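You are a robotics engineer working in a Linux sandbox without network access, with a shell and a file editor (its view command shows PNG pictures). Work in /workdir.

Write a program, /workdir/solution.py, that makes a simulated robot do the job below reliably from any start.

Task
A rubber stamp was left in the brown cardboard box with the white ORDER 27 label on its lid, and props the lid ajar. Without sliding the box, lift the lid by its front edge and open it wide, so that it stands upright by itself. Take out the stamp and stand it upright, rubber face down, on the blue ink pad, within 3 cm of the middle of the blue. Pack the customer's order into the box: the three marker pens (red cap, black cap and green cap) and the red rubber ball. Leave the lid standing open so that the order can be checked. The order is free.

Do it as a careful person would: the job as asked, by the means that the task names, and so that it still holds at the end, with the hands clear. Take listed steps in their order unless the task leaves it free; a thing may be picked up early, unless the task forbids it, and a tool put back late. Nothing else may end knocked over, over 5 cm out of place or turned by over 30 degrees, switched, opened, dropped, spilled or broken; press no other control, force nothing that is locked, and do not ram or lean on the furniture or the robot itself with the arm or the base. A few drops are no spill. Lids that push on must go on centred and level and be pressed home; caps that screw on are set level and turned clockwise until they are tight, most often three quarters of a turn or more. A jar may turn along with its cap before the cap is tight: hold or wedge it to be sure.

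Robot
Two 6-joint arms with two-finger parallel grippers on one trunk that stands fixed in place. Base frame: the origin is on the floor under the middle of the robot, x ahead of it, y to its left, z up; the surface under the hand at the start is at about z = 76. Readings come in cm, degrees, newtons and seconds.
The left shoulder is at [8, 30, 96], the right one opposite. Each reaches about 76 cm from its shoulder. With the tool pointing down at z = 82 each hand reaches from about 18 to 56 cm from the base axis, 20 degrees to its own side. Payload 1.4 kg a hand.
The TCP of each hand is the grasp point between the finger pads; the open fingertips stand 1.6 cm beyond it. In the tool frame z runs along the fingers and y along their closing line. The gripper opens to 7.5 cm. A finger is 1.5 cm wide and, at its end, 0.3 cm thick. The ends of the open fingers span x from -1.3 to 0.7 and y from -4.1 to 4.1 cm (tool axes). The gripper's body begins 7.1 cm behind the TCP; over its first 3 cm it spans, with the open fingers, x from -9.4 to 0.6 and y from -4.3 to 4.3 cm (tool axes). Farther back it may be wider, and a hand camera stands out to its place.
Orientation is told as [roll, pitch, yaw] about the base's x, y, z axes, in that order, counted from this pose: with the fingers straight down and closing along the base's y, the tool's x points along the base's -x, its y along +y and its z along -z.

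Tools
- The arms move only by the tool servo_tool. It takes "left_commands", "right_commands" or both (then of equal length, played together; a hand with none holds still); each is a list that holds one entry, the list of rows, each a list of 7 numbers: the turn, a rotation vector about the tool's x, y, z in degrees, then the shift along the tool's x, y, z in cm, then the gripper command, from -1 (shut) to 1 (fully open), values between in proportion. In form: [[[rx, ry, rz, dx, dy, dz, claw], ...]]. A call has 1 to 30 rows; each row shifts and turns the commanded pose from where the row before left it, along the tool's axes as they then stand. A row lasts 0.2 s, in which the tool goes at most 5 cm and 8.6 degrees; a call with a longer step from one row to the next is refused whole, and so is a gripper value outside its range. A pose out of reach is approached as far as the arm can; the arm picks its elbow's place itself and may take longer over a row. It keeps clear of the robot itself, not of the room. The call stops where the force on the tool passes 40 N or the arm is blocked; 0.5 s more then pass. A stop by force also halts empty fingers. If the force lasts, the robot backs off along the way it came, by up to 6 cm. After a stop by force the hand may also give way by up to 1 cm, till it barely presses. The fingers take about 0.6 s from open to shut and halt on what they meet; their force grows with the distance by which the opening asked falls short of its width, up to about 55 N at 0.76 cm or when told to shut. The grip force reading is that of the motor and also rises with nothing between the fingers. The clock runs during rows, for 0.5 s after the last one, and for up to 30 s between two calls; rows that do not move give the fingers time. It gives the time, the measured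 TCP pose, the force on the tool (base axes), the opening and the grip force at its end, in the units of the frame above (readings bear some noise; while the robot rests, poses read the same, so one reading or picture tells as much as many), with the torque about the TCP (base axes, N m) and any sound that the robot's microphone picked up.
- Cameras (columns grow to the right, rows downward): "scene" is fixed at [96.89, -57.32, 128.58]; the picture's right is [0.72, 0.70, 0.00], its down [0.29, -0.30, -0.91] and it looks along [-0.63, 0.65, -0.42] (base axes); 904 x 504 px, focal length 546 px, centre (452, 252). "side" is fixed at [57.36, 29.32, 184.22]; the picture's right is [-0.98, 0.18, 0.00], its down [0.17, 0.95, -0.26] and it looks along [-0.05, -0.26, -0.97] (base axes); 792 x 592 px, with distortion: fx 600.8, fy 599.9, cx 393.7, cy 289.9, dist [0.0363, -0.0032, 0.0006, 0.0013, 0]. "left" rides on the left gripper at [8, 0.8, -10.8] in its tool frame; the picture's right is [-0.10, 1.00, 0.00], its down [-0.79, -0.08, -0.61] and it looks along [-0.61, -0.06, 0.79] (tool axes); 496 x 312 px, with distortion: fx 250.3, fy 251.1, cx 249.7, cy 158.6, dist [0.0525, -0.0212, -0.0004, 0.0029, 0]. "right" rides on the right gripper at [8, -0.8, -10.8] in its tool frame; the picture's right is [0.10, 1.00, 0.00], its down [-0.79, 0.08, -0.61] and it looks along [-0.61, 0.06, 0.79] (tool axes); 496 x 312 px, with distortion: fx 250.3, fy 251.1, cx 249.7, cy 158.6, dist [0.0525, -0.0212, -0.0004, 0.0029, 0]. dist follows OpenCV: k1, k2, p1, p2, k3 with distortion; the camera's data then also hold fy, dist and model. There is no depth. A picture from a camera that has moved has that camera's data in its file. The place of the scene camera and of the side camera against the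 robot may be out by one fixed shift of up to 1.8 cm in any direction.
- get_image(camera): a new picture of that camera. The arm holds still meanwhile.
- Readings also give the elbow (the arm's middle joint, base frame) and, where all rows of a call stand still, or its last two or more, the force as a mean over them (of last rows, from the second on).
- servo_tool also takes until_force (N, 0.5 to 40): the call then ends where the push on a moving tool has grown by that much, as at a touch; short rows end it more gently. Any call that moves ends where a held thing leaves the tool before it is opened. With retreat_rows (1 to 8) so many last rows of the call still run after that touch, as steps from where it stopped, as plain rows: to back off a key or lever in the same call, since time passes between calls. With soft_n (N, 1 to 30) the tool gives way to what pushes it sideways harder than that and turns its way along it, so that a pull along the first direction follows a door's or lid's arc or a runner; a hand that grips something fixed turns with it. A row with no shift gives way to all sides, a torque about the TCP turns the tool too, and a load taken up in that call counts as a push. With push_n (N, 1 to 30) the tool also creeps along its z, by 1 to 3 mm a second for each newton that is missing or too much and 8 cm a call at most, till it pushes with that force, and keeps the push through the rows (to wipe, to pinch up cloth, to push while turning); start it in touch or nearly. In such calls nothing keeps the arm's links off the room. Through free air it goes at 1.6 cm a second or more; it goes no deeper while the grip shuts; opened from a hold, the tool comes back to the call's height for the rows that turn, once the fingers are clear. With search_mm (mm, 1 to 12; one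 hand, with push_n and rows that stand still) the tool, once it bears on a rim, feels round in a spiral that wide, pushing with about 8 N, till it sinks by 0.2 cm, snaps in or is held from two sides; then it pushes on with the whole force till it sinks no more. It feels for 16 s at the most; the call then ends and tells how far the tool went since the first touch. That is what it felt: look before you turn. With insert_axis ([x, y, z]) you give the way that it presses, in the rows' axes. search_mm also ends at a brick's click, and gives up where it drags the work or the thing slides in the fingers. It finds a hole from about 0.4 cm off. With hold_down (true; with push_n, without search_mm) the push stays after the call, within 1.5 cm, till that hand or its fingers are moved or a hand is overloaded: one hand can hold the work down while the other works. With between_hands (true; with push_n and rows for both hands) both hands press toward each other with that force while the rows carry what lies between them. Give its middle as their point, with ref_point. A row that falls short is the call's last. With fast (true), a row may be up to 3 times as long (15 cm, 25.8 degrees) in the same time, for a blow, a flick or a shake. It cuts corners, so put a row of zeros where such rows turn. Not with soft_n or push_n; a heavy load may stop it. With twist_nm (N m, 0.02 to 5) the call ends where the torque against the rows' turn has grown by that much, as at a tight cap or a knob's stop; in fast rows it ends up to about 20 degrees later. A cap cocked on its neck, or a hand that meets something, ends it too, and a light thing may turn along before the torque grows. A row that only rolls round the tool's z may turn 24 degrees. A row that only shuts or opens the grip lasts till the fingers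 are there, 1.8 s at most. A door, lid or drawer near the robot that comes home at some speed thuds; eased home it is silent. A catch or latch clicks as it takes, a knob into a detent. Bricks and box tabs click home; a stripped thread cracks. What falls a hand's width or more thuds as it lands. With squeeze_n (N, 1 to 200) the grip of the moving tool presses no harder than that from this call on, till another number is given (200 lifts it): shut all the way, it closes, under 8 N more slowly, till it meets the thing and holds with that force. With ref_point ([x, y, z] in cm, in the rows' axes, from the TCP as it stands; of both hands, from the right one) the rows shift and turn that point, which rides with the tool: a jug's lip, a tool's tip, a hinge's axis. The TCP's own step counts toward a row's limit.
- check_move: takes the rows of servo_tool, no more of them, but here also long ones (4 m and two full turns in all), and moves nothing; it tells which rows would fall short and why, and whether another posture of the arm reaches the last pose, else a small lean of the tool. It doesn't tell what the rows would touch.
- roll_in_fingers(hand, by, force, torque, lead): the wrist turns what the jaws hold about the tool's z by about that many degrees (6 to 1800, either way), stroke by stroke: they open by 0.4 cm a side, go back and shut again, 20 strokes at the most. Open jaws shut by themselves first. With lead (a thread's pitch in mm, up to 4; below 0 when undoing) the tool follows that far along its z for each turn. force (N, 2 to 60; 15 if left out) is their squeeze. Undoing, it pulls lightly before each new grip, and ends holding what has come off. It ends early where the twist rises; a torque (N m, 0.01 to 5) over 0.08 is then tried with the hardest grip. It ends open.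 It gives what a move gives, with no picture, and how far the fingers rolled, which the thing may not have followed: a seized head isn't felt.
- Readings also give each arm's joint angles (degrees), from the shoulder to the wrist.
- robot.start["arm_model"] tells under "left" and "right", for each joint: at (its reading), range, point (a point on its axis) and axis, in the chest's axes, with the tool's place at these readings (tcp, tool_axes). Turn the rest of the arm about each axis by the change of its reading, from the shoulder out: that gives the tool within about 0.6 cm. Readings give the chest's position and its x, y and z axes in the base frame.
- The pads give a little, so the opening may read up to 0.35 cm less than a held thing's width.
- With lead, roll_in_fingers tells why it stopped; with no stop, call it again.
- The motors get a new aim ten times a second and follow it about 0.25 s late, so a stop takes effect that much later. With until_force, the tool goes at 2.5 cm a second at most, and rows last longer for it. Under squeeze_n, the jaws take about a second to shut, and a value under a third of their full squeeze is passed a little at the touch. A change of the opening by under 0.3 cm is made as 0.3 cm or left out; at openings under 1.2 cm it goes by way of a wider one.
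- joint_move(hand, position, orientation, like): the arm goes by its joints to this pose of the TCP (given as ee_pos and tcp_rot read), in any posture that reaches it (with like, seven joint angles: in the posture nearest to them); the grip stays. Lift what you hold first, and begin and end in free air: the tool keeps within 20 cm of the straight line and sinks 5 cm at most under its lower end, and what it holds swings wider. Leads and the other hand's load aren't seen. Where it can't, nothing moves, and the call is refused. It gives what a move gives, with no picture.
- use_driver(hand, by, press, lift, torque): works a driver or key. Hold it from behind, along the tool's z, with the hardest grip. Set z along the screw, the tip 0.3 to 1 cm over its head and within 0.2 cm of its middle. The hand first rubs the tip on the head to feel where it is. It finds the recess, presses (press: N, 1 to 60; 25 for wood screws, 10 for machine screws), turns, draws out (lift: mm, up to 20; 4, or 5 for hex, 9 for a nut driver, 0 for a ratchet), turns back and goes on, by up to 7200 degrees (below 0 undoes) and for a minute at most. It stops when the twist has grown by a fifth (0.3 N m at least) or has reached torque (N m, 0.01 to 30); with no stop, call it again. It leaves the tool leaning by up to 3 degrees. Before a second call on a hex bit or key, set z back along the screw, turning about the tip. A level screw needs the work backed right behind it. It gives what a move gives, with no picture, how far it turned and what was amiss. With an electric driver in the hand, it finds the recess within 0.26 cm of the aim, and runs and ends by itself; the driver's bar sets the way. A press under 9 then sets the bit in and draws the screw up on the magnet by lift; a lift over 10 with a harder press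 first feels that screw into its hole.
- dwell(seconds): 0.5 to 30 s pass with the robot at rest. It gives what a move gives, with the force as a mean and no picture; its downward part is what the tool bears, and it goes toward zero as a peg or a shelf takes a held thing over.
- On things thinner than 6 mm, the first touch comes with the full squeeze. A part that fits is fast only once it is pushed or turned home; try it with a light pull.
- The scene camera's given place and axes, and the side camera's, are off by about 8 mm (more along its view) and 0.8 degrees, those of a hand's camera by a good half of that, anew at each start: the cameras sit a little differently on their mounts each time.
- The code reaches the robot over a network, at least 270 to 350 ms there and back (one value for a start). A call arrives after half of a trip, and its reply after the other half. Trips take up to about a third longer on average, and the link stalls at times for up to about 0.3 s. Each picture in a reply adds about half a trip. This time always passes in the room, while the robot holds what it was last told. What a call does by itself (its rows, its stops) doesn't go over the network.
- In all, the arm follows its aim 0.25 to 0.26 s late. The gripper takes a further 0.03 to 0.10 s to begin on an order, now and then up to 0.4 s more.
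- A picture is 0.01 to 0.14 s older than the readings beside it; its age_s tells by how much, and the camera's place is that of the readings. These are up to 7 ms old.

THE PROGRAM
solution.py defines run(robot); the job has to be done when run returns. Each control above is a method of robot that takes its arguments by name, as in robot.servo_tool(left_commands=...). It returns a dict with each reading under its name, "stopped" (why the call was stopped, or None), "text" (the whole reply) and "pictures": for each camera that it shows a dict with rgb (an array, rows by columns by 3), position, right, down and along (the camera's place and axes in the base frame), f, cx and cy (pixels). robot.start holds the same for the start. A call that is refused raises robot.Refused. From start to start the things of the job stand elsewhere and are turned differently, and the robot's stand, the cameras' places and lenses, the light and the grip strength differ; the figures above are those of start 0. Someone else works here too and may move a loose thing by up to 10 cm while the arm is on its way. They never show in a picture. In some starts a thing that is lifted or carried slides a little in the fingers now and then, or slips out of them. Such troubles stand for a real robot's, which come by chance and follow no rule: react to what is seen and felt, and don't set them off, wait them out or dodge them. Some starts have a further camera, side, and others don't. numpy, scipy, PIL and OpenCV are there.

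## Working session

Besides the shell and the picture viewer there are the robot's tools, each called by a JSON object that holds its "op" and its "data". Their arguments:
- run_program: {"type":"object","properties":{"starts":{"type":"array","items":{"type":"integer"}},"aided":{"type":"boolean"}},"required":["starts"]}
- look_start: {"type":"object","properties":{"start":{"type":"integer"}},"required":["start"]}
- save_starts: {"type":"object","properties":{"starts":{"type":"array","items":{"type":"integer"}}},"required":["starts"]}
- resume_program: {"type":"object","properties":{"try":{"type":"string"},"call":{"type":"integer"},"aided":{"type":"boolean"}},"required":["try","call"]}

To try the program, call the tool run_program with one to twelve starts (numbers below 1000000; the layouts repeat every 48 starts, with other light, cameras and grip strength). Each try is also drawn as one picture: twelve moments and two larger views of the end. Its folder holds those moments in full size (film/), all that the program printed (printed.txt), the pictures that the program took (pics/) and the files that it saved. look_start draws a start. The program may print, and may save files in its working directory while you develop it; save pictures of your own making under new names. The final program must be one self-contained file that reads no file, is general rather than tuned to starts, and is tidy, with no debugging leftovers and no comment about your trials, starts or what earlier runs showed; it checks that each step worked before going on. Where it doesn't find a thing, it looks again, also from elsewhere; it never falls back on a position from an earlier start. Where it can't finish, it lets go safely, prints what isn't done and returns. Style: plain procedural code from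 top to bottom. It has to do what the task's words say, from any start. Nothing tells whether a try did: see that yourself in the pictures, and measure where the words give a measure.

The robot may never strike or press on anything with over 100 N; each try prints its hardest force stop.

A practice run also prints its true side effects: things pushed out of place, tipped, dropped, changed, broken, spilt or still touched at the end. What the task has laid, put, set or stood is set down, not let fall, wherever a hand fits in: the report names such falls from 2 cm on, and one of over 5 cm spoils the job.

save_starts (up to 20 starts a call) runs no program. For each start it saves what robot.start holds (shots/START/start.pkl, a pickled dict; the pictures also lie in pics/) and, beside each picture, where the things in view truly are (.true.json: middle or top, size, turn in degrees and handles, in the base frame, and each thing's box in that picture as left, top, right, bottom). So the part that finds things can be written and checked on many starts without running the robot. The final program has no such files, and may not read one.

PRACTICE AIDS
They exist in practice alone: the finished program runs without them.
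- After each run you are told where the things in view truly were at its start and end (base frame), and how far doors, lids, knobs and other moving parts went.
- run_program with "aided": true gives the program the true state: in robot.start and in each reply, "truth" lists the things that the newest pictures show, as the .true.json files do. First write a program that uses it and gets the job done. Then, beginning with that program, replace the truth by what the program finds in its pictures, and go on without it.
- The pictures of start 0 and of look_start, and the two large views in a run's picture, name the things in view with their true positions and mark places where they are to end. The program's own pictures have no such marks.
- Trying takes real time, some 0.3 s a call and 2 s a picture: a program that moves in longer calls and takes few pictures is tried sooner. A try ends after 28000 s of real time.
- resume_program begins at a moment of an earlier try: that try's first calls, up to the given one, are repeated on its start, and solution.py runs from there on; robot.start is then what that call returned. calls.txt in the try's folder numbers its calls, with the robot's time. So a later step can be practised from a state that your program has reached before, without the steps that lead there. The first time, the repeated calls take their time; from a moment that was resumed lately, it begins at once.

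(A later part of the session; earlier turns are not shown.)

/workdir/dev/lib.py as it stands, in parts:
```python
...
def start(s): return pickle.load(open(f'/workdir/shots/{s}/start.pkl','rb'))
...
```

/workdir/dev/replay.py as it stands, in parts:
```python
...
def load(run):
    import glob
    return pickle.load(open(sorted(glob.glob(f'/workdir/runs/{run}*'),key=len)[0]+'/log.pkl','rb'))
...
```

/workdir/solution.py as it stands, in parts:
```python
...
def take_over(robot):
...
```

View /workdir/runs/045_start324/film.png

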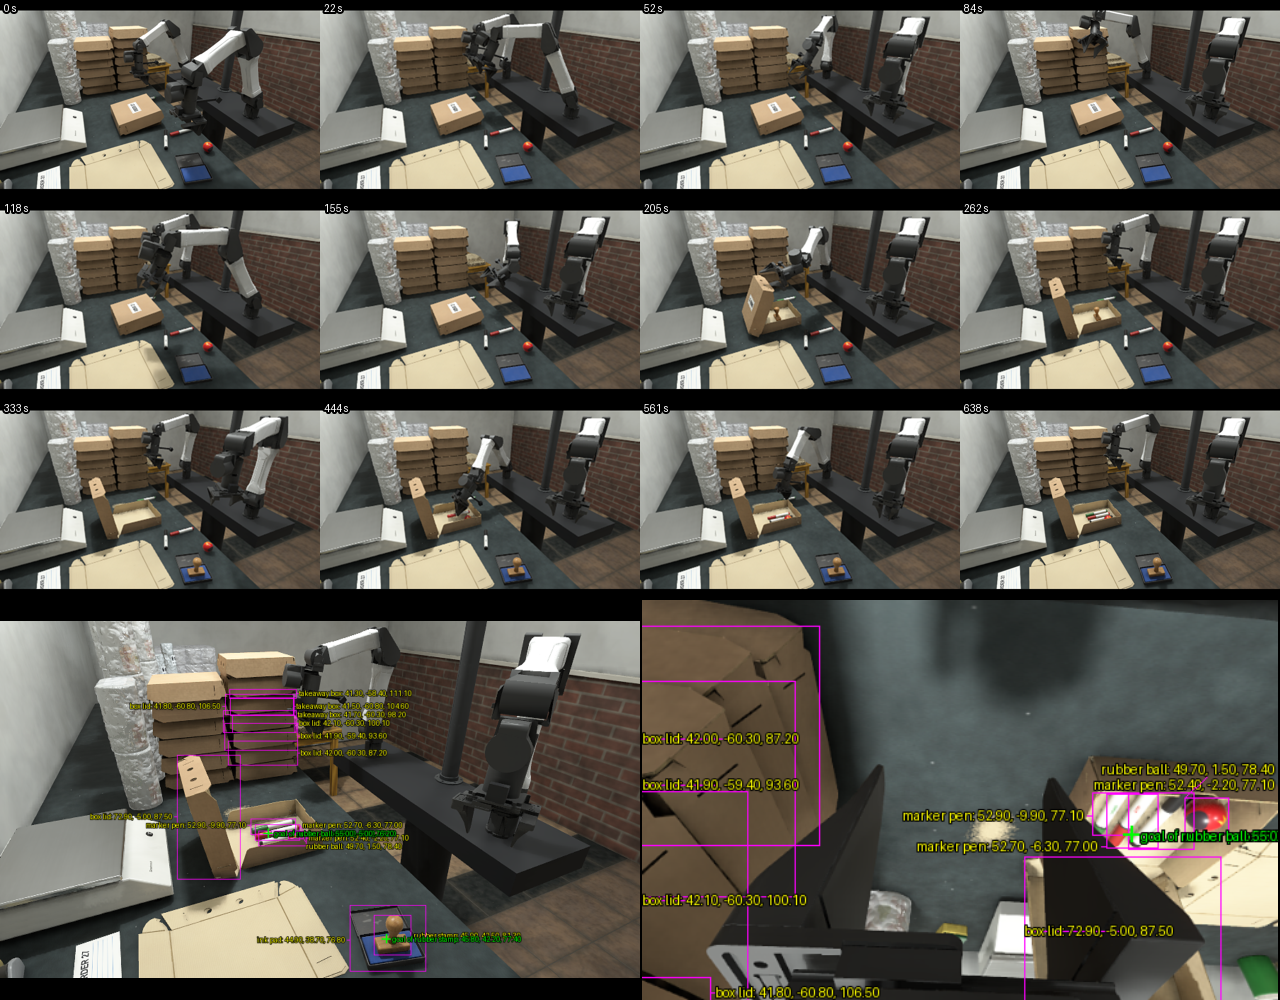

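View /workdir/dev/m.png

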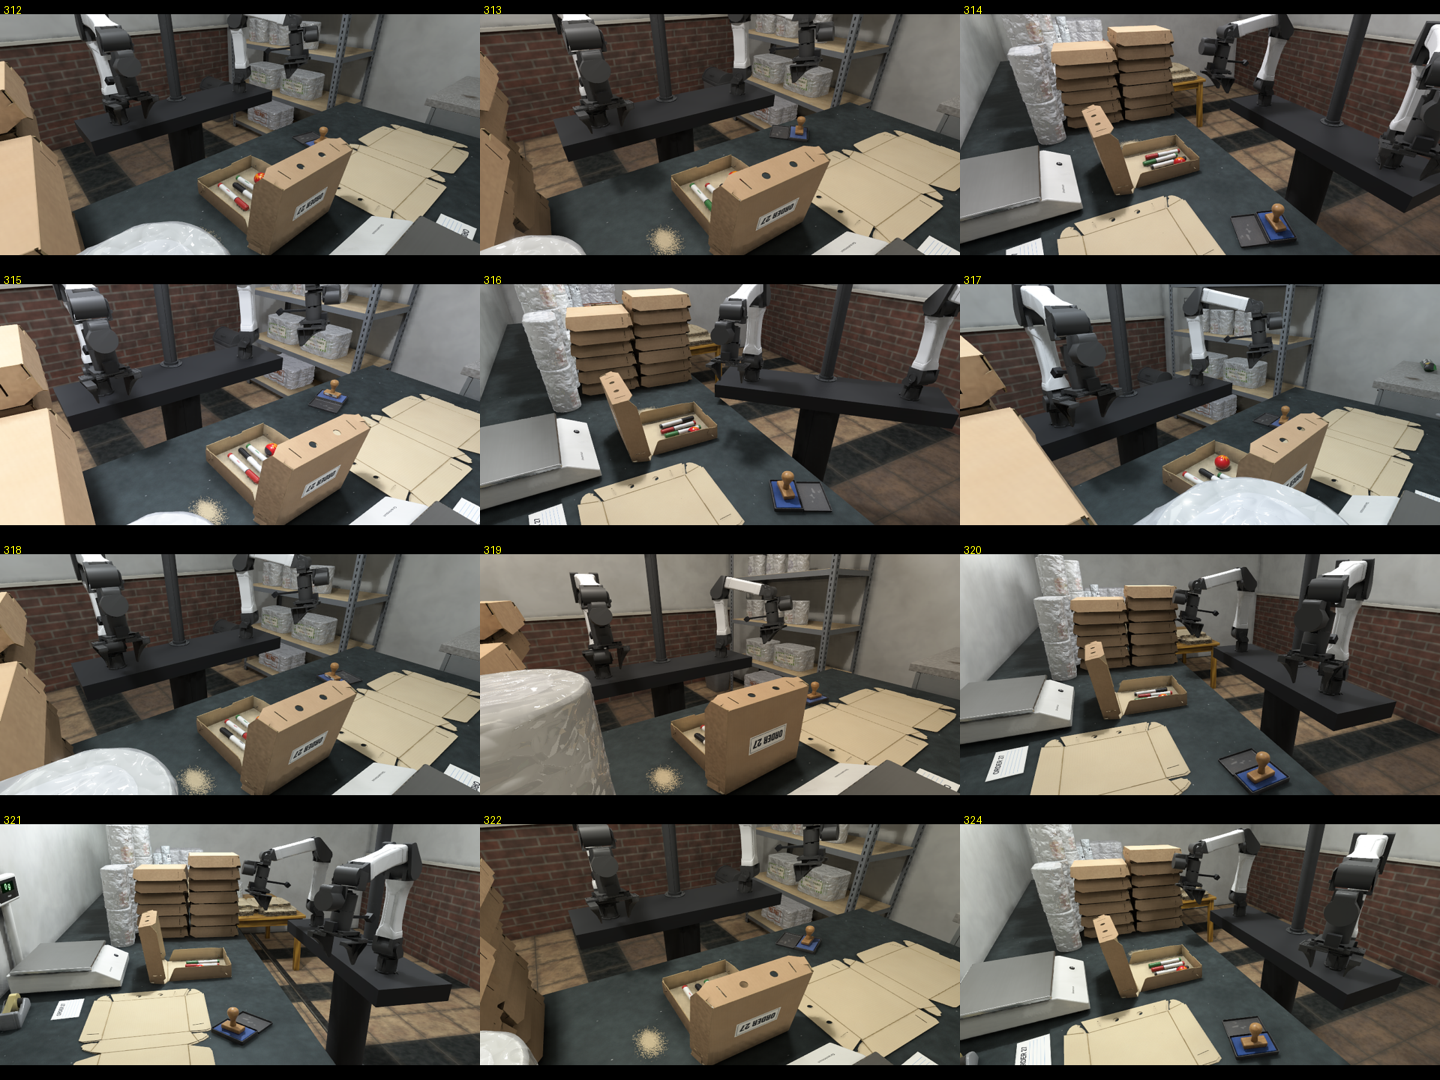

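```bash
cd /workdir && sed -n 2002,2131p solution.py; grep -n "no clear way" solution.py; sed -n 340,437p solution.py
```

```text
# ---------------------------------------------------------------- the job

def take_over(robot):
    start = robot.start
    S.clear()
    S.update(robot=robot, reply=start, box=None, lid=LID_AJAR, misses=dict.fromkeys(SHAPES, 0), brush=0.5,
             things={}, empty={}, casts={}, bench=[],
             free=[np.array(start[hand + '_ee_pos'], float) for hand in SIDE],
             fixed={name: np.zeros(6) for name in start['pictures'] if name not in SIDE})
    for hand in SIDE:
        cam = camera(start['pictures'][hand])
        S[hand] = {'offset': np.zeros(6), 'base': np.zeros(3), 'opening': OPEN, 'holds': None,
                   'lens': cam, 'pictures': [cam['rgb']]}
        S[hand]['seat'] = inv(read_tool(start, hand)) @ cam['T']
        rebase(hand, 0.0)
        fit_mount(hand)


def measure_up():
    """Find the box and calibrate arms and cameras on it; it must stand still meanwhile."""
    S['views'] = []
    find_box()
    park_both()
    for hand in ('left', 'right'):
        calibrate(hand)
        park(hand)
    for name in sorted({cam['name'] for cam, _, _ in S['views']} - set(SIDE)):
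        B = lidded_box_in(look(name))
        if B is not None and box_shift(B) > 2:
            raise Trouble('the box has been moved')


def prepare():
    for _ in range(3):
        if attempt(measure_up):
            survey(('pad',) + ORDER)
            return
        recover()
    raise Trouble('the box cannot be measured')


def done(name):
    """Whether a thing, as last seen, is where it belongs."""
    T = S['things'].get(name)
    if T is None or (name == 'stamp' and 'pad' not in S['things']):
        return False
    if name == 'stamp':
        return T[2, 2] > 0.9 and np.linalg.norm((T - S['things']['pad'])[:2, 3]) < 2.0
    return in_tray(outline_of(name), -0.5).all()


def locate(name):
    """Find a thing and make sure of it from close by."""
    for _ in range(4):
        if survey([name]):
            break
        if confirm(name):
            return
    raise Trouble('the %s is not to be seen' % name)


def see_to(name):
    if name == 'stamp':
        locate('pad')
    locate(name)
    if not done(name):
        bring(name)


def in_the_way(name):
    """Whether a thing may hinder the packing, because its place is not known or it is the stamp in the tray."""
    return name not in S['things'] or (name == 'stamp' and in_tray(S['things'][name][:3, 3]))


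def move_things(failures):
    for _ in range(35):
        left = [name for name in failures if not done(name) and failures[name] < 7]
        if not left:
            return
        name = min(left, key=lambda name: failures[name] // (5 if in_the_way(name) else 2))
        if not attempt(see_to, name):
            failures[name] += 1
            recover()


def inspect():
    """Look over the finished work once more, and at the stamp from a new side."""
    follow_tray()
    if 'pad' in S['things']:
        confirm('pad')
    if 'stamp' in S['things']:
        confirm('stamp', sides=(2, -2, 0, 0))
    middle = apply(S['box'], [TRAY_FRONT / 2, 0, 1])
    hand = nearest_hand(middle)
    park(other(hand))
    cam = view(hand, middle, ring(middle, 9))
    for name in ORDER:
        if name in S['things'] and not refresh(cam, name, [name]):
            confirm(name)
    check_lid(hand)


def left_undone():
    jobs = {'open the lid wide': S['lid'] >= LID_UPRIGHT, 'stand the stamp on the pad': done('stamp')}
    jobs.update({'pack the ' + name: done(name) for name in ORDER})
    return [job for job, finished in jobs.items() if not finished]


def do_job():
    prepare()
    failures = dict.fromkeys(('stamp',) + ORDER, 0)
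    for _ in range(3):
        if S['lid'] < LID_UPRIGHT:
            open_lid()
        move_things(failures)
        if not attempt(inspect):
            recover()
        elif not left_undone():
            return


def run(robot):
    take_over(robot)
    attempt(do_job)
    recover()
    undone = left_undone()
    if undone:
        print('Not done:', ', '.join(undone))
    else:
        print('The lid stands open, the stamp is on the pad and the order is packed.')
417:        raise Trouble('no clear way for the %s arm' % hand)
    return 'left' if hand == 'right' else 'right'


def arm_blocks(hand, parked=False):
    T = home(hand) if parked else where(hand)
    return ([block(np.eye(4), p, [4.3] * 3) for p in body_balls(hand, T, OPEN)[0][-7:]]
            + [block(T, [-4.2, 0, -6.5], [5.2, 6, 8]), block(T, [6, 0, -12], [4.5, 2.5, 2.5])])


def robot_blocks(hand, parked=False):
    """The other arm, where it is or where it will be parked, the trunk and this arm's own shoulder."""
    return ([(T, half, 1.5) for T, half, _ in arm_blocks(other(hand), parked)]
            + [block(np.eye(4), [2, 0, 85], [12, 40, 4.5]), block(np.eye(4), [0, 0, 110], [5, 5, 40]),
               block(np.eye(4), arm_root(hand), [3, 3, 8], 1.5)])


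def joint_way(hand, stops, step=3.0):
    """Poses along straight lines in joint space through the stops, with a gentle start and end."""
    q = joints(hand, np.asarray(stops))
    fine = np.vstack([q[:1]] + [np.linspace(a, b, 41)[1:] for a, b in zip(q, q[1:])])
    T = tool_at(hand, fine)
    turn = np.linalg.norm(rotvec(np.swapaxes(T[:-1, :3, :3], 1, 2) @ T[1:, :3, :3]), axis=1)
    shift = np.linalg.norm(np.diff(T[:, :3, 3], axis=0), axis=1)
    length = np.r_[0, np.cumsum(np.hypot(shift / step, turn / (2.2 * step)) + 1e-9)]
    n = int(np.ceil(length[-1])) + 2
    pace = np.cumsum(np.minimum(np.minimum(np.arange(1, n + 1), np.arange(n, 0, -1)), 3))
    return tool_at(hand, np.stack([np.interp(pace / pace[-1] * length[-1], length, fine[:, j]) for j in range(6)], -1))


def home(hand):
    """The left hand parks farther out, to let the right one reach across."""
    return pose(tool_axes(30, 10, 0), [27, 42, 98]) if hand == 'left' else pose(tool_axes(0, 10, 0), [30, -32, 97])


def raised(hand, T, up, back):
    """A reachable pose higher up and nearer to the shoulder, tipped forward if the wrist needs it."""
    out = unit((T[:3, 3] - arm_root(hand)) * [1, 1, 0])
    for tip in (0, 10, 20, 30, 45):
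        R = pose(rot(tip * np.cross(out, UP)) @ T[:3, :3], T[:3, 3] + up * UP - back * out)
        if slack(hand, R) > 1:
            return R
    return None


def way_cost(hand, stops, loaded):
    """The length of a way in degrees. A load may slip, so it is best kept low and over the bench."""
    length = np.abs(np.diff(joints(hand, stops), axis=0)).max(1).sum()
    if not loaded:
        return length
    x, _, z = apply(inv(S['box']), stops[:, :3, 3]).T
    return length + 15 * (min(x[0], x[-1], TRAY_FRONT - 6) - x.min()).clip(0) + 3 * z.max()


def route(hand, start, goal, blocks, load=None):
    """The shortest of a few ways that keeps clear of everything, or None."""
    opening = width(hand)
    ends = clearance(hand, np.array([start, goal]), opening, blocks, load)
    lifts = ((5, 0), (10, 0), (8, 8), (16, 4), (12, 16))
    outs, ins = ([[]] + [[T] for T in (raised(hand, end, *l) for l in lifts) if T is not None] for end in (start, goal))
    ways = [[start] + a + via + b + [goal] for a in outs for b in ins for via in ([], [home(hand)])]
    ways.sort(key=lambda way: way_cost(hand, np.array(way), load is not None))
    for margin in (3.5, 2.0):
        for way in ways:
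            path = joint_way(hand, way, 1.5)
            near = [gap - 0.4 + 0.3 * np.linalg.norm(path[:, :3, 3] - T[:3, 3], axis=1)
                    for gap, T in zip(ends, (start, goal))]
            if (clearance(hand, path, opening, blocks, load) > np.minimum(margin, np.minimum(*near))).all():
                return way
    return None


def travel(hand, goal, step=3.0):
    """Go to a pose through free air."""
    if slack(hand, goal) < -1:
        raise Trouble('a pose is out of reach of the %s arm' % hand)
    way = route(hand, aimed(hand), goal, scene_blocks() + robot_blocks(hand), load_of(hand))
    if way is None:
        raise Trouble('no clear way for the %s arm' % hand)
    must(follow(hand, joint_way(hand, way, step)))
    if np.linalg.norm((where(hand) - goal)[:3, 3]) > 1.5:
        settle(hand, goal, 1.5, 1)


def must(stopped):
    if stopped:
        raise Trouble('a move was stopped: %s' % stopped)


def park(hand):
    if np.abs(aimed(hand) - home(hand)).max() > 0.1:
        travel(hand, home(hand))


def park_both():
    for hand in sorted(SIDE, key=lambda hand: -where(hand)[2, 3]):
        park(hand)
```

```bash
cd /workdir && sed -n 1208,1385p solution.py; sed -n 1,75p runs/045_start324/calls.txt | awk '{printf "%s:%s:%s  ", $1,$2,substr($4,1,5)}'
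```

```text
# ---------------------------------------------------------------- opening the lid
# The open gripper lies on its side. Its lower finger lifts the front edge, then presses the inside of the lid
# back to the stop, from where the fold springs back to about upright.

LID_RAISED, LIFTED, LID_UPRIGHT, LID_WELL_BACK = 55.0, 68.0, 82.0, 92.0
LID_INSIDE = np.array([-20.3, 0.0, 6.4])
UNDER_EDGE = 1.2


def finger_pose(B, heading, tilt, roll, point, depth):
    """Tool pose with the inner face of the lower finger at a point of the box frame, depth cm from its tip."""
    R = B[:3, :3] @ tool_axes(heading, tilt, roll)
    return pose(R, apply(B, point) - R @ [0.0, -np.sign(R[2, 1]) * OPEN / 2, 1.6 - depth])


def hook_pose(B, hook, angle, depth, drop=0.0):
    along, *axes = hook
    return finger_pose(B, *axes, apply(hinge(angle), LID_EDGE + [0, along, 0]) - drop * UP, depth)


def push_pose(B, hook, angle):
    along, *axes = hook
    return finger_pose(B, *axes, apply(hinge(angle), LID_INSIDE + [0, along, 0]), 0.0)


def hook_depth(angle):
    """The tray's wall leaves the fingertip little room until it is above it; after a miss it goes a little deeper."""
    return np.interp(angle, [14, 25, 68], [0.9, 1.6, 2.3]) + 0.15 * min(S['misses']['lid'], 3)


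def lift_path(B, hook, first, last, step):
    angles = np.linspace(first, last, int(np.ceil((last - first) / step)) + 1)
    return np.array([hook_pose(B, hook, a, hook_depth(a)) for a in angles])


def plan_hook(angle):
    """The hand, the way of hooking and the way of pushing that open the lid widest with room to spare."""
    B, plans, loose = S['box'], [], [b for name, T in S['things'].items() for b in thing_blocks(name, T)]
    for hand, along, roll in itertools.product(SIDE, (-7.5, -4, 0, 4, 7.5), (-90, 90)):
        hooks, pushes = [], []
        for heading, tilt in itertools.product((-20, -10, 0, 10, 20), (68, 72, 76)):
            hook = along, heading, tilt, roll
            approach = [hook_pose(B, hook, angle, -5, -0.5), hook_pose(B, hook, angle, 0, UNDER_EDGE)]
            path = np.concatenate([approach, lift_path(B, hook, angle, LIFTED, 15)])
            room, clear = slack(hand, path).min(), clearance(hand, path[:2], OPEN, loose).min()
            if room > 2 and clear > 0.3:
                hooks.append((min(room, 10) / 4 + 2 * min(clear, 1.5) - abs(heading) / 8 - abs(tilt - 76) / 5, hook))
        for heading, tilt in itertools.product((-20, -10, 0, 10, 20), (76, 82, 88, 94)) if hooks else ():
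            push, angles = (along, heading, tilt, roll), np.arange(76, LID_WIDE + 0.1)
            reached = angles[slack(hand, np.array([push_pose(B, push, a) for a in angles])) > 2]
            if len(reached):
                pushes.append((reached.max() - abs(heading) / 30 - abs(tilt - 80) / 30, push, reached.max()))
        if pushes:
            plans.append((max(hooks)[0] + max(pushes)[0] - abs(along) / 6, hand, max(hooks)[1]) + max(pushes)[1:])
    if not plans:
        raise Trouble('the front edge of the lid is out of reach')
    return max(plans)[1:]


def lid_angle(cams, low=0, high=100):
    """The lid's angle that the pictures support best."""
    angles = np.arange(low, high, 0.5)
    T, evidence = np.array([S['box'] @ hinge(a) for a in angles]), 0
    for cam in cams:
        screens = tray_blocks() + [b for hand in SIDE if hand != cam['hand'] for b in arm_blocks(hand)]
        _, share, marked, colour = judge(cam, SHAPES['lid'], T, 0.4, screens)
        evidence = evidence + share * (marked - 0.5) + 0.3 * colour
    return angles[np.convolve(evidence, [1, 2, 1], 'same').argmax()]


def box_from_close(hand, angle):
    """The box as this hand's camera finds it from where the hand is now."""
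    cam = look(hand)
    fit = fit_box(cam, S['box'], box_wire(angle, 0.4), 0.7, 1.2)
    if fit is None or fit['share'] < 0.62 or fit['count'] < 50:
        raise Trouble('the box is not where it was')
    return cam['T'] @ inv(fit['T']) @ S['box']


def hook_and_lift(hand, hook, angle):
    """Get the lower finger under the front edge and raise it; returns the box frame as seen from close."""
    B = S['box']
    travel(hand, hook_pose(B, hook, angle, -5, -0.5))
    for depth in (-1.4, hook_depth(angle) - 0.4):
        if angle < 20:
            B = box_from_close(hand, angle)
        goal = hook_pose(B, hook, angle, depth, UNDER_EDGE)
        rebase(hand)
        must(glide(hand, goal, 0.5))
        settle(hand, goal, (0.6, 0.8, 0.6), 3)
    creep(hand, hook_pose(B, hook, angle, hook_depth(angle), UNDER_EDGE), B[:3, 0])
    if angle < 14:
        must(follow(hand, lift_path(B, hook, angle - 1.5, 20, 1.0)))
        risen = lid_angle([look(hand)], 3, 26)
        if risen < 15:
            S['misses']['lid'] += 1
            glide(hand, hook_pose(B, hook, 20, -5))
            raise Trouble('the finger has missed the edge of the lid')
        angle = 22
    must(follow(hand, lift_path(B, hook, angle - 2, LIFTED, 2.0)))
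    return B


def swing_lid():
    hand, hook, push, widest = plan_hook(S['lid'])
    set_fingers(hand, OPEN)
    B = hook_and_lift(hand, hook, S['lid'])
    must(glide(hand, push_pose(B, push, LIFTED), 0.8))
    must(follow(hand, [push_pose(B, push, a) for a in np.linspace(LIFTED, widest, int(widest - LIFTED) // 2 + 2)]))
    wait(2)
    S['lid'] = widest - 12
    must(glide(hand, push_pose(B, push, max(widest - 16, LIFTED)), 0.5))
    must(glide(hand, shifted(aimed(hand), -13 * B[:3, 0])))
    return hand


def nudge_path(hand, along, heading, tilt):
    """Tool poses in which the shut fingertips meet the edge of the raised lid and take it back as far as they reach."""
    B, angles = S['box'], np.arange(LID_WIDE, min(S['lid'] - 7, 86), -2.0)[::-1]
    R = B[:3, :3] @ tool_axes(heading, tilt, 0)
    path = pose(R, [apply(B @ hinge(a), LID_EDGE + [0, along, 0]) - R @ [-0.7, 0, 1.5] for a in angles])
    path = np.concatenate([shifted(path[:1], -5 * B[:3, 0]), path])
    return path[np.minimum.accumulate(slack(hand, path)) > 0]


def nudge_lid():
    """Push a lid that has not stayed well back by its edge, which is nearer than its inside."""
    def merit(way):
        path, (hand, along, heading, tilt) = nudge_path(*way), way
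        room = slack(hand, path).min(initial=8)
        return 6 * len(path) + room / 2 - abs(along) / 3 - abs(heading) / 10 - abs(tilt - 80) / 10
    way = max(itertools.product(SIDE, (-8.5, -4, 0, 4, 8.5), (-20, -10, 0, 10, 20), (80, 88, 96)), key=merit)
    hand, path = way[0], nudge_path(*way)
    if len(path) < 4:
        raise Trouble('the edge of the raised lid is out of reach')
    park(other(hand))
    set_fingers(hand, 0, squeeze_n=20)
    travel(hand, path[0])
    must(glide(hand, path[1], 0.8))
    settle(hand, path[1], 0.3, 2)
    must(follow(hand, path[2:]))
    wait(2)
    must(glide(hand, path[0], 0.8))
    return hand


def check_lid(hand):
    """Measure the lid's angle with the fixed cameras and a hand camera."""
    B = S['box']
    points = np.vstack([apply(B @ hinge(a), SHAPES['lid']['outline'][::4, :3]) for a in (S['lid'], 45)])
    S['lid'] = lid_angle([view(hand, apply(B, [-7, 0, 16]), points, (34, 48))] + [look(name) for name in S['fixed']])


def leave_lid(hand):
    """Draw a hand that is within the lid's swing straight back out of it."""
    wait(1)
    x, y, z = (inv(S['box']) @ where(hand))[:3, 3]
    if abs(y) < LID_SKIRT + 3 and np.hypot(x, z) < 29:
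        rebase(hand)
        glide(hand, shifted(where(hand), -min(x + np.sqrt(29 ** 2 - z ** 2), 20) * S['box'][:3, 0]), 0.8)


def open_lid():
    nudges = 0
    for _ in range(7):
        step = swing_lid if S['lid'] < LID_RAISED else nudge_lid
        nudges += step is nudge_lid
        if not attempt(lambda: check_lid(step())):
            for hand in SIDE:
                attempt(leave_lid, hand)
            recover()
            relocate_box()
        if S['lid'] >= (LID_WELL_BACK if nudges < 2 else LID_UPRIGHT):
            return
    if S['lid'] < 75:
        raise Trouble('the lid does not stay open')


1:0.3:get_i  2:2.6:get_i  3:7.8:servo  4:10.1:servo  5:14.7:servo  6:15.1:get_i  7:18.6:servo  8:18.9:get_i  9:21.7:servo  10:22.2:get_i  11:25.9:servo  12:26.3:get_i  13:29.5:servo  14:29.8:get_i  15:36.5:servo  16:36.9:get_i  17:43.7:servo  18:47.0:servo  19:47.3:get_i  20:52.2:servo  21:52.5:get_i  22:55.6:servo  23:56.0:get_i  24:59.4:servo  25:59.8:get_i  26:63.1:servo  27:63.5:get_i  28:66.4:servo  29:66.8:get_i  30:69.2:dwell  31:70.5:dwell  32:72.0:servo  33:76.4:servo  34:81.0:servo  35:83.4:servo  36:83.7:get_i  37:86.2:get_i  38:95.2:servo  39:96.5:servo  40:97.9:servo  41:103.0:servo  42:103.3:get_i  43:106.9:servo  44:107.3:get_i  45:110.5:servo  46:110.8:get_i  47:114.7:servo  48:115.0:get_i  49:117.6:servo  50:117.9:get_i  51:121.4:servo  52:121.7:get_i  53:129.2:servo  54:132.0:servo  55:132.4:get_i  56:136.2:servo  57:136.5:get_i  58:139.7:servo  59:140.1:get_i  60:143.9:servo  61:144.2:get_i  62:147.4:servo  63:147.8:get_i  64:154.8:servo  65:155.1:get_i  66:160.7:servo  67:161.1:get_i  68:163.4:get_i  69:166.6:servo  70:167.0:get_i  71:178.9:get_i  72:181.1:servo  73:187.3:servo  74:187.7:get_i  75:191.3:servo  
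```

```bash
cd /workdir && sed -n 24,37p solution.py; awk '/^def recover/,/^# ------/' solution.py | head -40; awk '/^def back_off/,/^$/' solution.py; awk '/^def calibrate/,/^$/' solution.py;  awk '/^def view\(/,/^$/' solution.py; awk '/^def scene_blocks/,/^$/' solution.py; awk '/^def clearance/,/^$/' solution.py; ls runs/045_start324/pics | head -60 | tr '\n' ' '
```

```text
class Trouble(Exception):
    """A step did not work; the text says what was seen or felt."""


def attempt(step, *arguments):
    """Do a step; returns whether it worked."""
    try:
        step(*arguments)
    except Trouble as trouble:
        print('Setback:', trouble)
        return False
    return True

def recover():
    """Bring both hands empty to their parking places, as far as that can be done."""
    for hand in SIDE:
        attempt(back_off, hand)
    if not attempt(park_both):
        for hand in SIDE:
            attempt(rise_and_park, hand)


def rise_and_park(hand):
    for lift in ((12, 4), (6, 10), (2, 14)):
        T = raised(hand, where(hand), *lift)
        if T is not None and where(hand)[2, 3] < TABLE + 30 and attempt(glide, hand, T):
            break
    park(hand)


def lower_load(hand):
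    """Set the load down right where it is. The joints' friction can feel like a touch, so go on while it sinks."""
    T = where(hand)
    low = shifted(T, (support(T[:3, 3]) - underside(hand, T)) * UP)
    for limit in (12, 16, 20, 24, 24, 24):
        height = where(hand)[2, 3]
        stopped = follow(hand, line(aimed(hand), low, 0.5), until_force=limit)
        if not stopped or where(hand)[2, 3] < low[2, 3] + 0.4 or (limit > 12 and height - where(hand)[2, 3] < 0.2):
            break
    let_go(hand)


def bring(name):
    """Move a thing to its goal or a step nearer to it, and look at where it has come to rest."""
    park_both()
    plan = reach_for(name)
    pick_up(plan['hand'], name)
    put_down(plan['hand'], plan['goal'])
    confirm(name)


# ---------------------------------------------------------------- the job
def back_off(hand):
    """After a step has failed: set down what is still held, get clear and park."""
    name = S[hand]['holds']
    wait(0.5)
    rebase(hand)
    if name is not None and holding(hand, name):
        if not attempt(put_down, hand, 'bench') and S[hand]['holds'] and holding(hand, name):
            lower_load(hand)
    S[hand]['holds'] = None
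    if width(hand) < 4:
        set_fingers(hand, width(hand) + LET_GO)
    T = where(hand)
    ways = [end for end in (backed(T, 7), stand_off(T), shifted(T, 7 * UP)) if slack(hand, end) > 0]
    if ways and clearance(hand, T, width(hand), scene_blocks()) < 3:
        room = [clearance(hand, line(T, end), width(hand), scene_blocks()).clip(None, 2).mean() for end in ways]
        glide(hand, ways[np.argmax(room)], 0.8)

def calibrate(hand, wanted=6):
    """Look at the box from several postures, as different as can be, and adjust after each."""
    model, taken, good = box_wire(), [], 0
    for _ in range(wanted + 5):
        B = S['box']
        middle = apply(B, [-14, 0, 7])
        far = max(0.0, np.linalg.norm((middle - arm_root(hand))[:2]) - 62)
        T, shown = viewpoints(hand, middle, apply(B, model[0]), (26 + far / 2, 38 + far))
        if not len(T) or good >= wanted:
            break
        q = joints(hand, T)
        steep = unit((T @ eye(hand))[:, :3, 3] - middle) @ (B @ hinge(LID_AJAR))[:3, 2]
        scale = [1, 1, 1, 1, 1, 0.6]
        novelty = np.min([np.linalg.norm((q - t) * scale, axis=1) for t in taken], 0) if taken else -np.abs(q[:, 5]) / 5
        best = np.argmax(np.minimum(novelty, 55) + 150 * np.minimum(shown, 0.92) + 150 * np.minimum(steep, 0.45)
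                         - np.abs(q - read_joints(hand)).max(1) / 12)
        taken.append(q[best])
        travel(hand, T[best])
        cam = look(hand)
        S[hand]['pictures'].append(cam['rgb'])
        fit = fit_box(cam, B, model, *((10, 4) if good == 0 else (4, 2)))
        if not box_fits(fit):
            fit, B = spot_box(cam)
        if fit:
            note_view(cam, fit, B)
            fit_mount(hand)
            misfit = adjust()
            if good >= 2 and misfit.max() > 6:
                del S['views'][misfit.argmax()]
                adjust()
            good = sum(kept['hand'] == hand for kept, _, _ in S['views'])
    if good < 3:
        raise Trouble('the %s hand camera does not make out the box' % hand)

def view(hand, target, points, distances=(24, 36), variety=0):
    """A picture of the points from as steep as can be, taken with this hand; variety asks for another side."""
    far = max(0.0, np.linalg.norm((target - arm_root(hand))[:2]) - 60)
    T, shown = viewpoints(hand, target, points, (distances[0] + far / 2, distances[1] + far))
    if not len(T):
        return look(hand)
    eyes = (T @ eye(hand))[:, :3, 3]
    sight = unit(eyes - target)
    way = np.abs(joints(hand, T) - read_joints(hand)).max(1)
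    merit = 100 * shown + 45 * sight[:, 2] + 25 * variety * sight[:, 1] - way / 8
    best = max(np.argsort(-merit)[:80], key=lambda k: merit[k] - 100 * screened(box_blocks(), eyes[k], points).mean())
    if width(hand) < OPEN - 0.3:
        set_fingers(hand, OPEN)
    if not attempt(travel, hand, T[best]):
        recover()
    return look(hand)

def scene_blocks(*without):
    """The box, the loose things, and walls round the part of the bench that is known to be free."""
    B = S['box']
    if B is None:
        return []
    y = np.array([(inv(B) @ T)[1, 3] for T in S['things'].values()])
    free = np.r_[apply(inv(B), S['free'])[:, 1], -21, 21]
    low, high = np.r_[free - 14, y - 9].min(), np.r_[free, y].max() + 18
    walls = [block(B, [0, low - 20, 30], [33, 20, 30]), block(B, [0, high + 20, 30], [22, 20, 30]),
             block(B, [30, 0, 6], [20, 60, 6])]
    loose = [b for name, T in S['things'].items() if name not in without for b in thing_blocks(name, T)]
    return walls + box_blocks() + loose

def clearance(hand, T, opening, blocks, load=None, landing=False):
    """Least distance of the arm (and of a load, given as balls in the tool frame) from the blocks and the table.

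000_left.json 000_left.png 000_right.json 000_right.png 000_scene.json 000_scene.png 000_side.json 000_side.png 001_scene.json 001_scene.png 002_side.json 002_side.png 008_left.json 008_left.png 010_left.json 010_left.png 013_left.json 013_left.png 015_left.json 015_left.png 018_left.json 018_left.png 021_left.json 021_left.png 025_right.json 025_right.png 028_right.json 028_right.png 030_right.json 030_right.png 033_right.json 033_right.png 035_right.json 035_right.png 038_right.json 038_right.png 047_scene.json 047_scene.png 048_side.json 048_side.png 055_left.json 055_left.png 057_left.json 057_left.png 060_left.json 060_left.png 062_left.json 062_left.png 065_left.json 065_left.png 067_left.json 067_left.png 071_right.json 071_right.png 074_right.json 074_right.png 076_right.json 076_right.png 079_right.json 079_right.png 
```

```bash
cd /workdir && cat runs/045_start324/pics/038_right.json; echo; ls shots | head -60 | tr '\n' ' '; sed -n 172,285p solution.py; awk '/^def clearance/,/^def other/' solution.py; awk '/^def viewpoints/,/^$/' solution.py; awk '/^def eye/,/^$/' solution.py; awk '/^def camera/,/^$/' solution.py
```

```text
{"position": [57.72, -36.19, 101.14], "right": [-0.8574, -0.3289, -0.3961], "down": [-0.4625, 0.1542, 0.8731], "along": [-0.226, 0.9318, -0.2843], "f": 250.3, "cx": 249.7, "cy": 158.6, "fy": 251.1, "dist": [0.0525, -0.0212, -0.0004, 0.0029, 0], "model": "radial", "age_s": 0.089}
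0 1 10 11 12 13 14 15 16 17 18 19 2 20 21 22 23 24 25 26 27 28 29 3 30 31 32 33 34 35 36 37 38 39 4 40 41 42 43 44 45 46 47 5 6 7 8 9 # ---------------------------------------------------------------- moving the arms
# Plans use true poses. The readings differ from them by joint offsets and a shift of the arm's base,
# which are measured with the hand cameras.

def call(tool, **arguments):
    try:
        return getattr(S['robot'], tool)(**arguments)
    except S['robot'].Refused as refusal:
        raise Trouble('the robot refused a call: %s' % refusal)


def wait(seconds):
    S['reply'] = call('dwell', seconds=seconds)


def read_tool(reply, hand):
    R = Rotation.from_euler('xyz', reply[hand + '_tcp_rot'], degrees=True).as_matrix() @ np.diag([-1.0, 1.0, -1.0])
    return pose(R, reply[hand + '_ee_pos'] + S[hand]['base'])


def read_joints(hand):
    return joints(hand, read_tool(S['reply'], hand))


def where(hand):
    return tool_at(hand, read_joints(hand) + S[hand]['offset'])


def width(hand):
    return S['reply'][hand + '_width']


def rebase(hand, lean=None):
    """Take up the commanded pose afresh from the readings."""
    arm = S[hand]
    if lean is not None:
        arm['lean'] = np.full(6, lean)
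    arm['goal'] = read_joints(hand)
    arm['aim'] = arm['goal'] + FRICTION_LAG * arm['lean']


def follow(hand, path, opening=None, **options):
    """Take the tool through true poses, one to a row, leading each joint by its friction; returns why it stopped."""
    arm = S[hand]
    if opening is not None:
        arm['opening'] = opening
    claw = float(np.clip(2 * arm['opening'] / OPEN - 1, -1, 1))
    steps, lean, last, aim = [], arm['lean'], arm['goal'], tool_at(hand, arm['aim'])
    for q in joints(hand, np.asarray(path)) - arm['offset']:
        lean, last = np.clip(lean + (q - last) / 0.2, -1, 1), q
        for T in line(aim, tool_at(hand, q + FRICTION_LAG * lean), 4.5, 8.0):
            steps.append(([float(v) for v in untwist(inv(aim) @ T)] + [claw], joints(hand, T), lean, q))
            aim = T
    for first in range(0, len(steps), 30):
        chunk = steps[first:first + 30]
        S['reply'] = call('servo_tool', **{hand + '_commands': [[s[0] for s in chunk]]}, **options)
        _, arm['aim'], arm['lean'], arm['goal'] = chunk[-1]
        miss = untwist(inv(tool_at(hand, arm['goal'])) @ read_tool(S['reply'], hand))
        short = 'out of reach' in S['reply']['text']
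        if S['reply']['stopped'] or max(np.linalg.norm(miss[3:]), np.linalg.norm(miss[:3]) / 2) > (2.5 if short else 5):
            rebase(hand, 0.0)
            return S['reply']['stopped'] or 'fell short'
    if short:
        rebase(hand)
    return None


def eased(A, B, step, turn):
    """The straight way from A to B with a gentle start and end."""
    n = len(line(A, B, step / 1.5, turn / 1.5))
    t = (np.arange(1, n + 1) / n)[:, None]
    t = t * t * (3 - 2 * t)
    return pose(A[:3, :3] @ rot(t * rotvec(A[:3, :3].T @ B[:3, :3])), A[:3, 3] + t * (B[:3, 3] - A[:3, 3]))


def aimed(hand):
    return tool_at(hand, S[hand]['goal'] + S[hand]['offset'])


def glide(hand, goal, step=1.2, **options):
    """Move the tool in a straight line, as nearly as the joints allow."""
    path, offset = eased(aimed(hand), goal, step, 4.0), S[hand]['offset']
    within = tool_at(hand, np.clip(joints(hand, path) - offset, JOINT_LOW - [0, 0, 6, 0, 0, 0], JOINT_HIGH) + offset)
    if np.linalg.norm((within - path)[:, :3, 3], axis=1).max() > 1.2:
        raise Trouble('a pose is out of reach of the %s arm' % hand)
    return follow(hand, within, **options)


def settle(hand, goal, within, tries):
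    """Correct what friction has left until the tool is at the goal; within may differ between the base's axes."""
    for _ in range(tries):
        T = where(hand)
        if np.linalg.norm((T - goal)[:3, 3] / within) < 1 and np.linalg.norm(untwist(inv(goal) @ T)[:3]) < 2:
            break
        rebase(hand)
        glide(hand, goal, 0.8)


def creep(hand, goal, way):
    """Make up what is left to the goal in one direction only, since a joint that turns back may overshoot."""
    for _ in range(3):
        short = (goal - where(hand))[:3, 3] @ way
        if short < 0.15:
            break
        rebase(hand)
        must(glide(hand, shifted(where(hand), short * way), 0.4))


def set_fingers(hand, opening, **options):
    S[hand]['opening'] = opening
    row = [0.0] * 6 + [float(np.clip(2 * opening / OPEN - 1, -1, 1))]
    S['reply'] = call('servo_tool', **{hand + '_commands': [[row] * 2]}, **options)


def clearance(hand, T, opening, blocks, load=None, landing=False):
    """Least distance of the arm (and of a load, given as balls in the tool frame) from the blocks and the table.

    In a landing the fingers may come near the table."""
    P, radii = body_balls(hand, T, opening)
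    if load is not None:
        P, radii = np.concatenate([P, apply(T, load[:, :3])], -2), np.r_[radii, load[:, 3]]
    leeway = 2.0 * landing * (radii < 0.7)
    return np.minimum(gap_to(blocks, P, radii), (P[..., 2] - radii + leeway).min(-1) - TABLE)


def other(hand):
def viewpoints(hand, target, points, distances, tilts=(0, 70), count=6000):
    """Reachable, clear tool poses whose camera looks at the target, with the share of the points each one shows."""
    towards = target - arm_root(hand)
    heading = np.degrees(np.arctan2(towards[1], towards[0])) + PICK.uniform(-55, 55, count)
    R = tool_axes(heading, PICK.uniform(*tilts, count), PICK.uniform(-110, 110, count))
    sight = unit(np.c_[PICK.uniform(-0.12, 0.12, count), PICK.uniform(-0.36, -0.1, count), np.ones(count)])
    T = pose(R, target - (R @ apply(eye(hand), sight * PICK.uniform(*distances, (count, 1)))[..., None])[..., 0])
    T = T[(slack(hand, T) > 6) & (T[:, 2, 3] < TABLE + 36)]
    if len(T):
        T = T[clearance(hand, T, OPEN, scene_blocks() + robot_blocks(hand)) > 5]
    if not len(T):
        return T, np.zeros(0)
    cam = dict(S[hand]['lens'], hidden=gripper_mask(hand, OPEN))
    return T, in_view(cam, project(cam, points, T @ eye(hand))).mean(1)

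def eye(hand):
    """The hand camera's pose in the tool frame."""
    return S[hand]['seat'] @ twist(S[hand]['mount'])

def camera(picture):
    R = Rotation.from_matrix(np.array([picture['right'], picture['down'], picture['along']], float).T).as_matrix()
    K = np.array([[picture['f'], 0, picture['cx']], [0, picture.get('fy', picture['f']), picture['cy']], [0, 0, 1.0]])
    rgb = np.asarray(picture['rgb'])[..., :3].astype(np.float32)
    return {'T': pose(R, picture['position']), 'K': K, 'dist': np.array(picture.get('dist', np.zeros(5)), float),
            'rgb': cv2.GaussianBlur(rgb, (0, 0), 0.6), 'hidden': np.zeros(rgb.shape[:2], bool), 'hand': None}
```

```bash
cd /workdir && cat > dev/stuck.py <<'E'
import sys, pickle, json, numpy as np, importlib.util
spec=importlib.util.spec_from_file_location('s','/workdir/solution.py'); s=importlib.util.module_from_spec(spec); spec.loader.exec_module(s)
from solution import *
import solution as s
class R: 
    class Refused(Exception): pass
def setup(k):
    r=R(); r.start=pickle.load(open(f'shots/{k}/start.pkl','rb')); take_over(r)
    import glob
    for f in glob.glob(f'shots/{k}/**/*.true.json',recursive=True):
        d=json.load(open(f)); d=d if isinstance(d,list) else d.get('things',d)
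        yield d
if __name__=='__main__':
    ds=list(setup(36)); print(ds[0][:2] if isinstance(ds[0],list) else ds[0])
E
PYTHONPATH=/workdir python3 dev/stuck.py | cut -c1-900; grep -n "^TRAY\|^LID_\|^TABLE\|^JOINT" solution.py; awk '/^def find_box/,/^$/' solution.py; awk '/^def slack/,/^$/' solution.py;  awk '/^def joints/,/^$/' solution.py
```

```text
14:TABLE = 76.0
124:JOINT_LOW = np.array([-100.0, -60.0, 35.0, -88.0, -88.0, -118.0])
125:JOINT_HIGH = np.array([100.0, 110.0, 170.0, 88.0, 88.0, 118.0])
523:LID_AJAR, LID_WIDE = 7.7, 98.0
524:LID_TOP, LID_FRONT, LID_BACK, LID_HALF, LID_SKIRT = 6.22, -23.74, -0.62, 11.52, 12.95
525:LID_EDGE, LID_CORNER = np.array([-24.42, 0.0, 0.3]), np.array([-24.54, 12.5, 2.22])
527:TRAY_FRONT, TRAY_HALF, TRAY_WALL = -23.4, 10.45, 5.7
1212:LID_RAISED, LIFTED, LID_UPRIGHT, LID_WELL_BACK = 55.0, 68.0, 82.0, 92.0
1213:LID_INSIDE = np.array([-20.3, 0.0, 6.4])
def find_box():
    """Find the box in the fixed cameras, failing that by looking round with the hand cameras."""
    def pictures():
        yield from map(look, list(S['fixed']))
        if not S['views']:
            park_both()
            yield from map(look, list(S['fixed']))
        for swing, hand in itertools.product((25, 0, -25), SIDE):
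            if not S['views']:
                travel(hand, tool_at(hand, [-SIDE[hand] * swing, 0, 90, 60, 0, 0]))
                yield look(hand)
                park(hand)
    for cam in pictures():
        fit, B = spot_box(cam)
        if fit:
            S['box'] = B
            note_view(cam, fit, B)
            adjust()
    if not S['views']:
        raise Trouble('the box with the label is not to be seen')

def slack(hand, T):
    """Degrees left to the nearest joint limit."""
    q = joints(hand, T) - S[hand]['offset']
    return np.minimum(q - JOINT_LOW, JOINT_HIGH - q).min(-1)

def joints(hand, T):
    """Six joint angles for tool poses; beyond the reach the elbow angle falls below its range."""
    R = T[..., :3, :3]
    W = T[..., :3, 3] - R @ WRIST_TO_TCP - arm_root(hand)
    swing = np.arctan2(W[..., 1], W[..., 0])
    c, s = np.cos(swing)[..., None], np.sin(swing)[..., None]
    ahead, across = c * R[..., 0, :] + s * R[..., 1, :], c * R[..., 1, :] - s * R[..., 0, :]
    pitch = (np.arctan2(ahead[..., 2], R[..., 2, 2]) + np.pi / 2) % (2 * np.pi) - np.pi / 2
    r = np.hypot(W[..., 0], W[..., 1]) - 2 - WRIST_LINK * np.sin(pitch)
    z = W[..., 2] - WRIST_LINK * np.cos(pitch)
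    fold = np.arccos(np.clip((r * r + z * z - UPPER_ARM ** 2 - FOREARM ** 2) / (2 * UPPER_ARM * FOREARM), -1, 1))
    lift = np.arctan2(r, z) - np.arctan2(FOREARM * np.sin(fold), UPPER_ARM + FOREARM * np.cos(fold))
    return np.degrees(np.stack([swing, lift, fold + ELBOW_BEND, pitch - lift - fold - ELBOW_BEND,
                                -np.arcsin(np.clip(across[..., 2], -1, 1)),
                                np.arctan2(across[..., 0], across[..., 1])], -1))
Traceback (most recent call last):
  File "/workdir/dev/stuck.py", line 2, in <module>
    spec=importlib.util.spec_from_file_location('s','/workdir/solution.py'); s=importlib.util.module_from_spec(spec); spec.loader.exec_module(s)
                                                                                                                      ~~~~~~~~~~~~~~~~~~~~~~~^^^
  File "/workdir/solution.py", line 9, in <module>
    import cv2
ModuleNotFoundError: No module named 'cv2'
```

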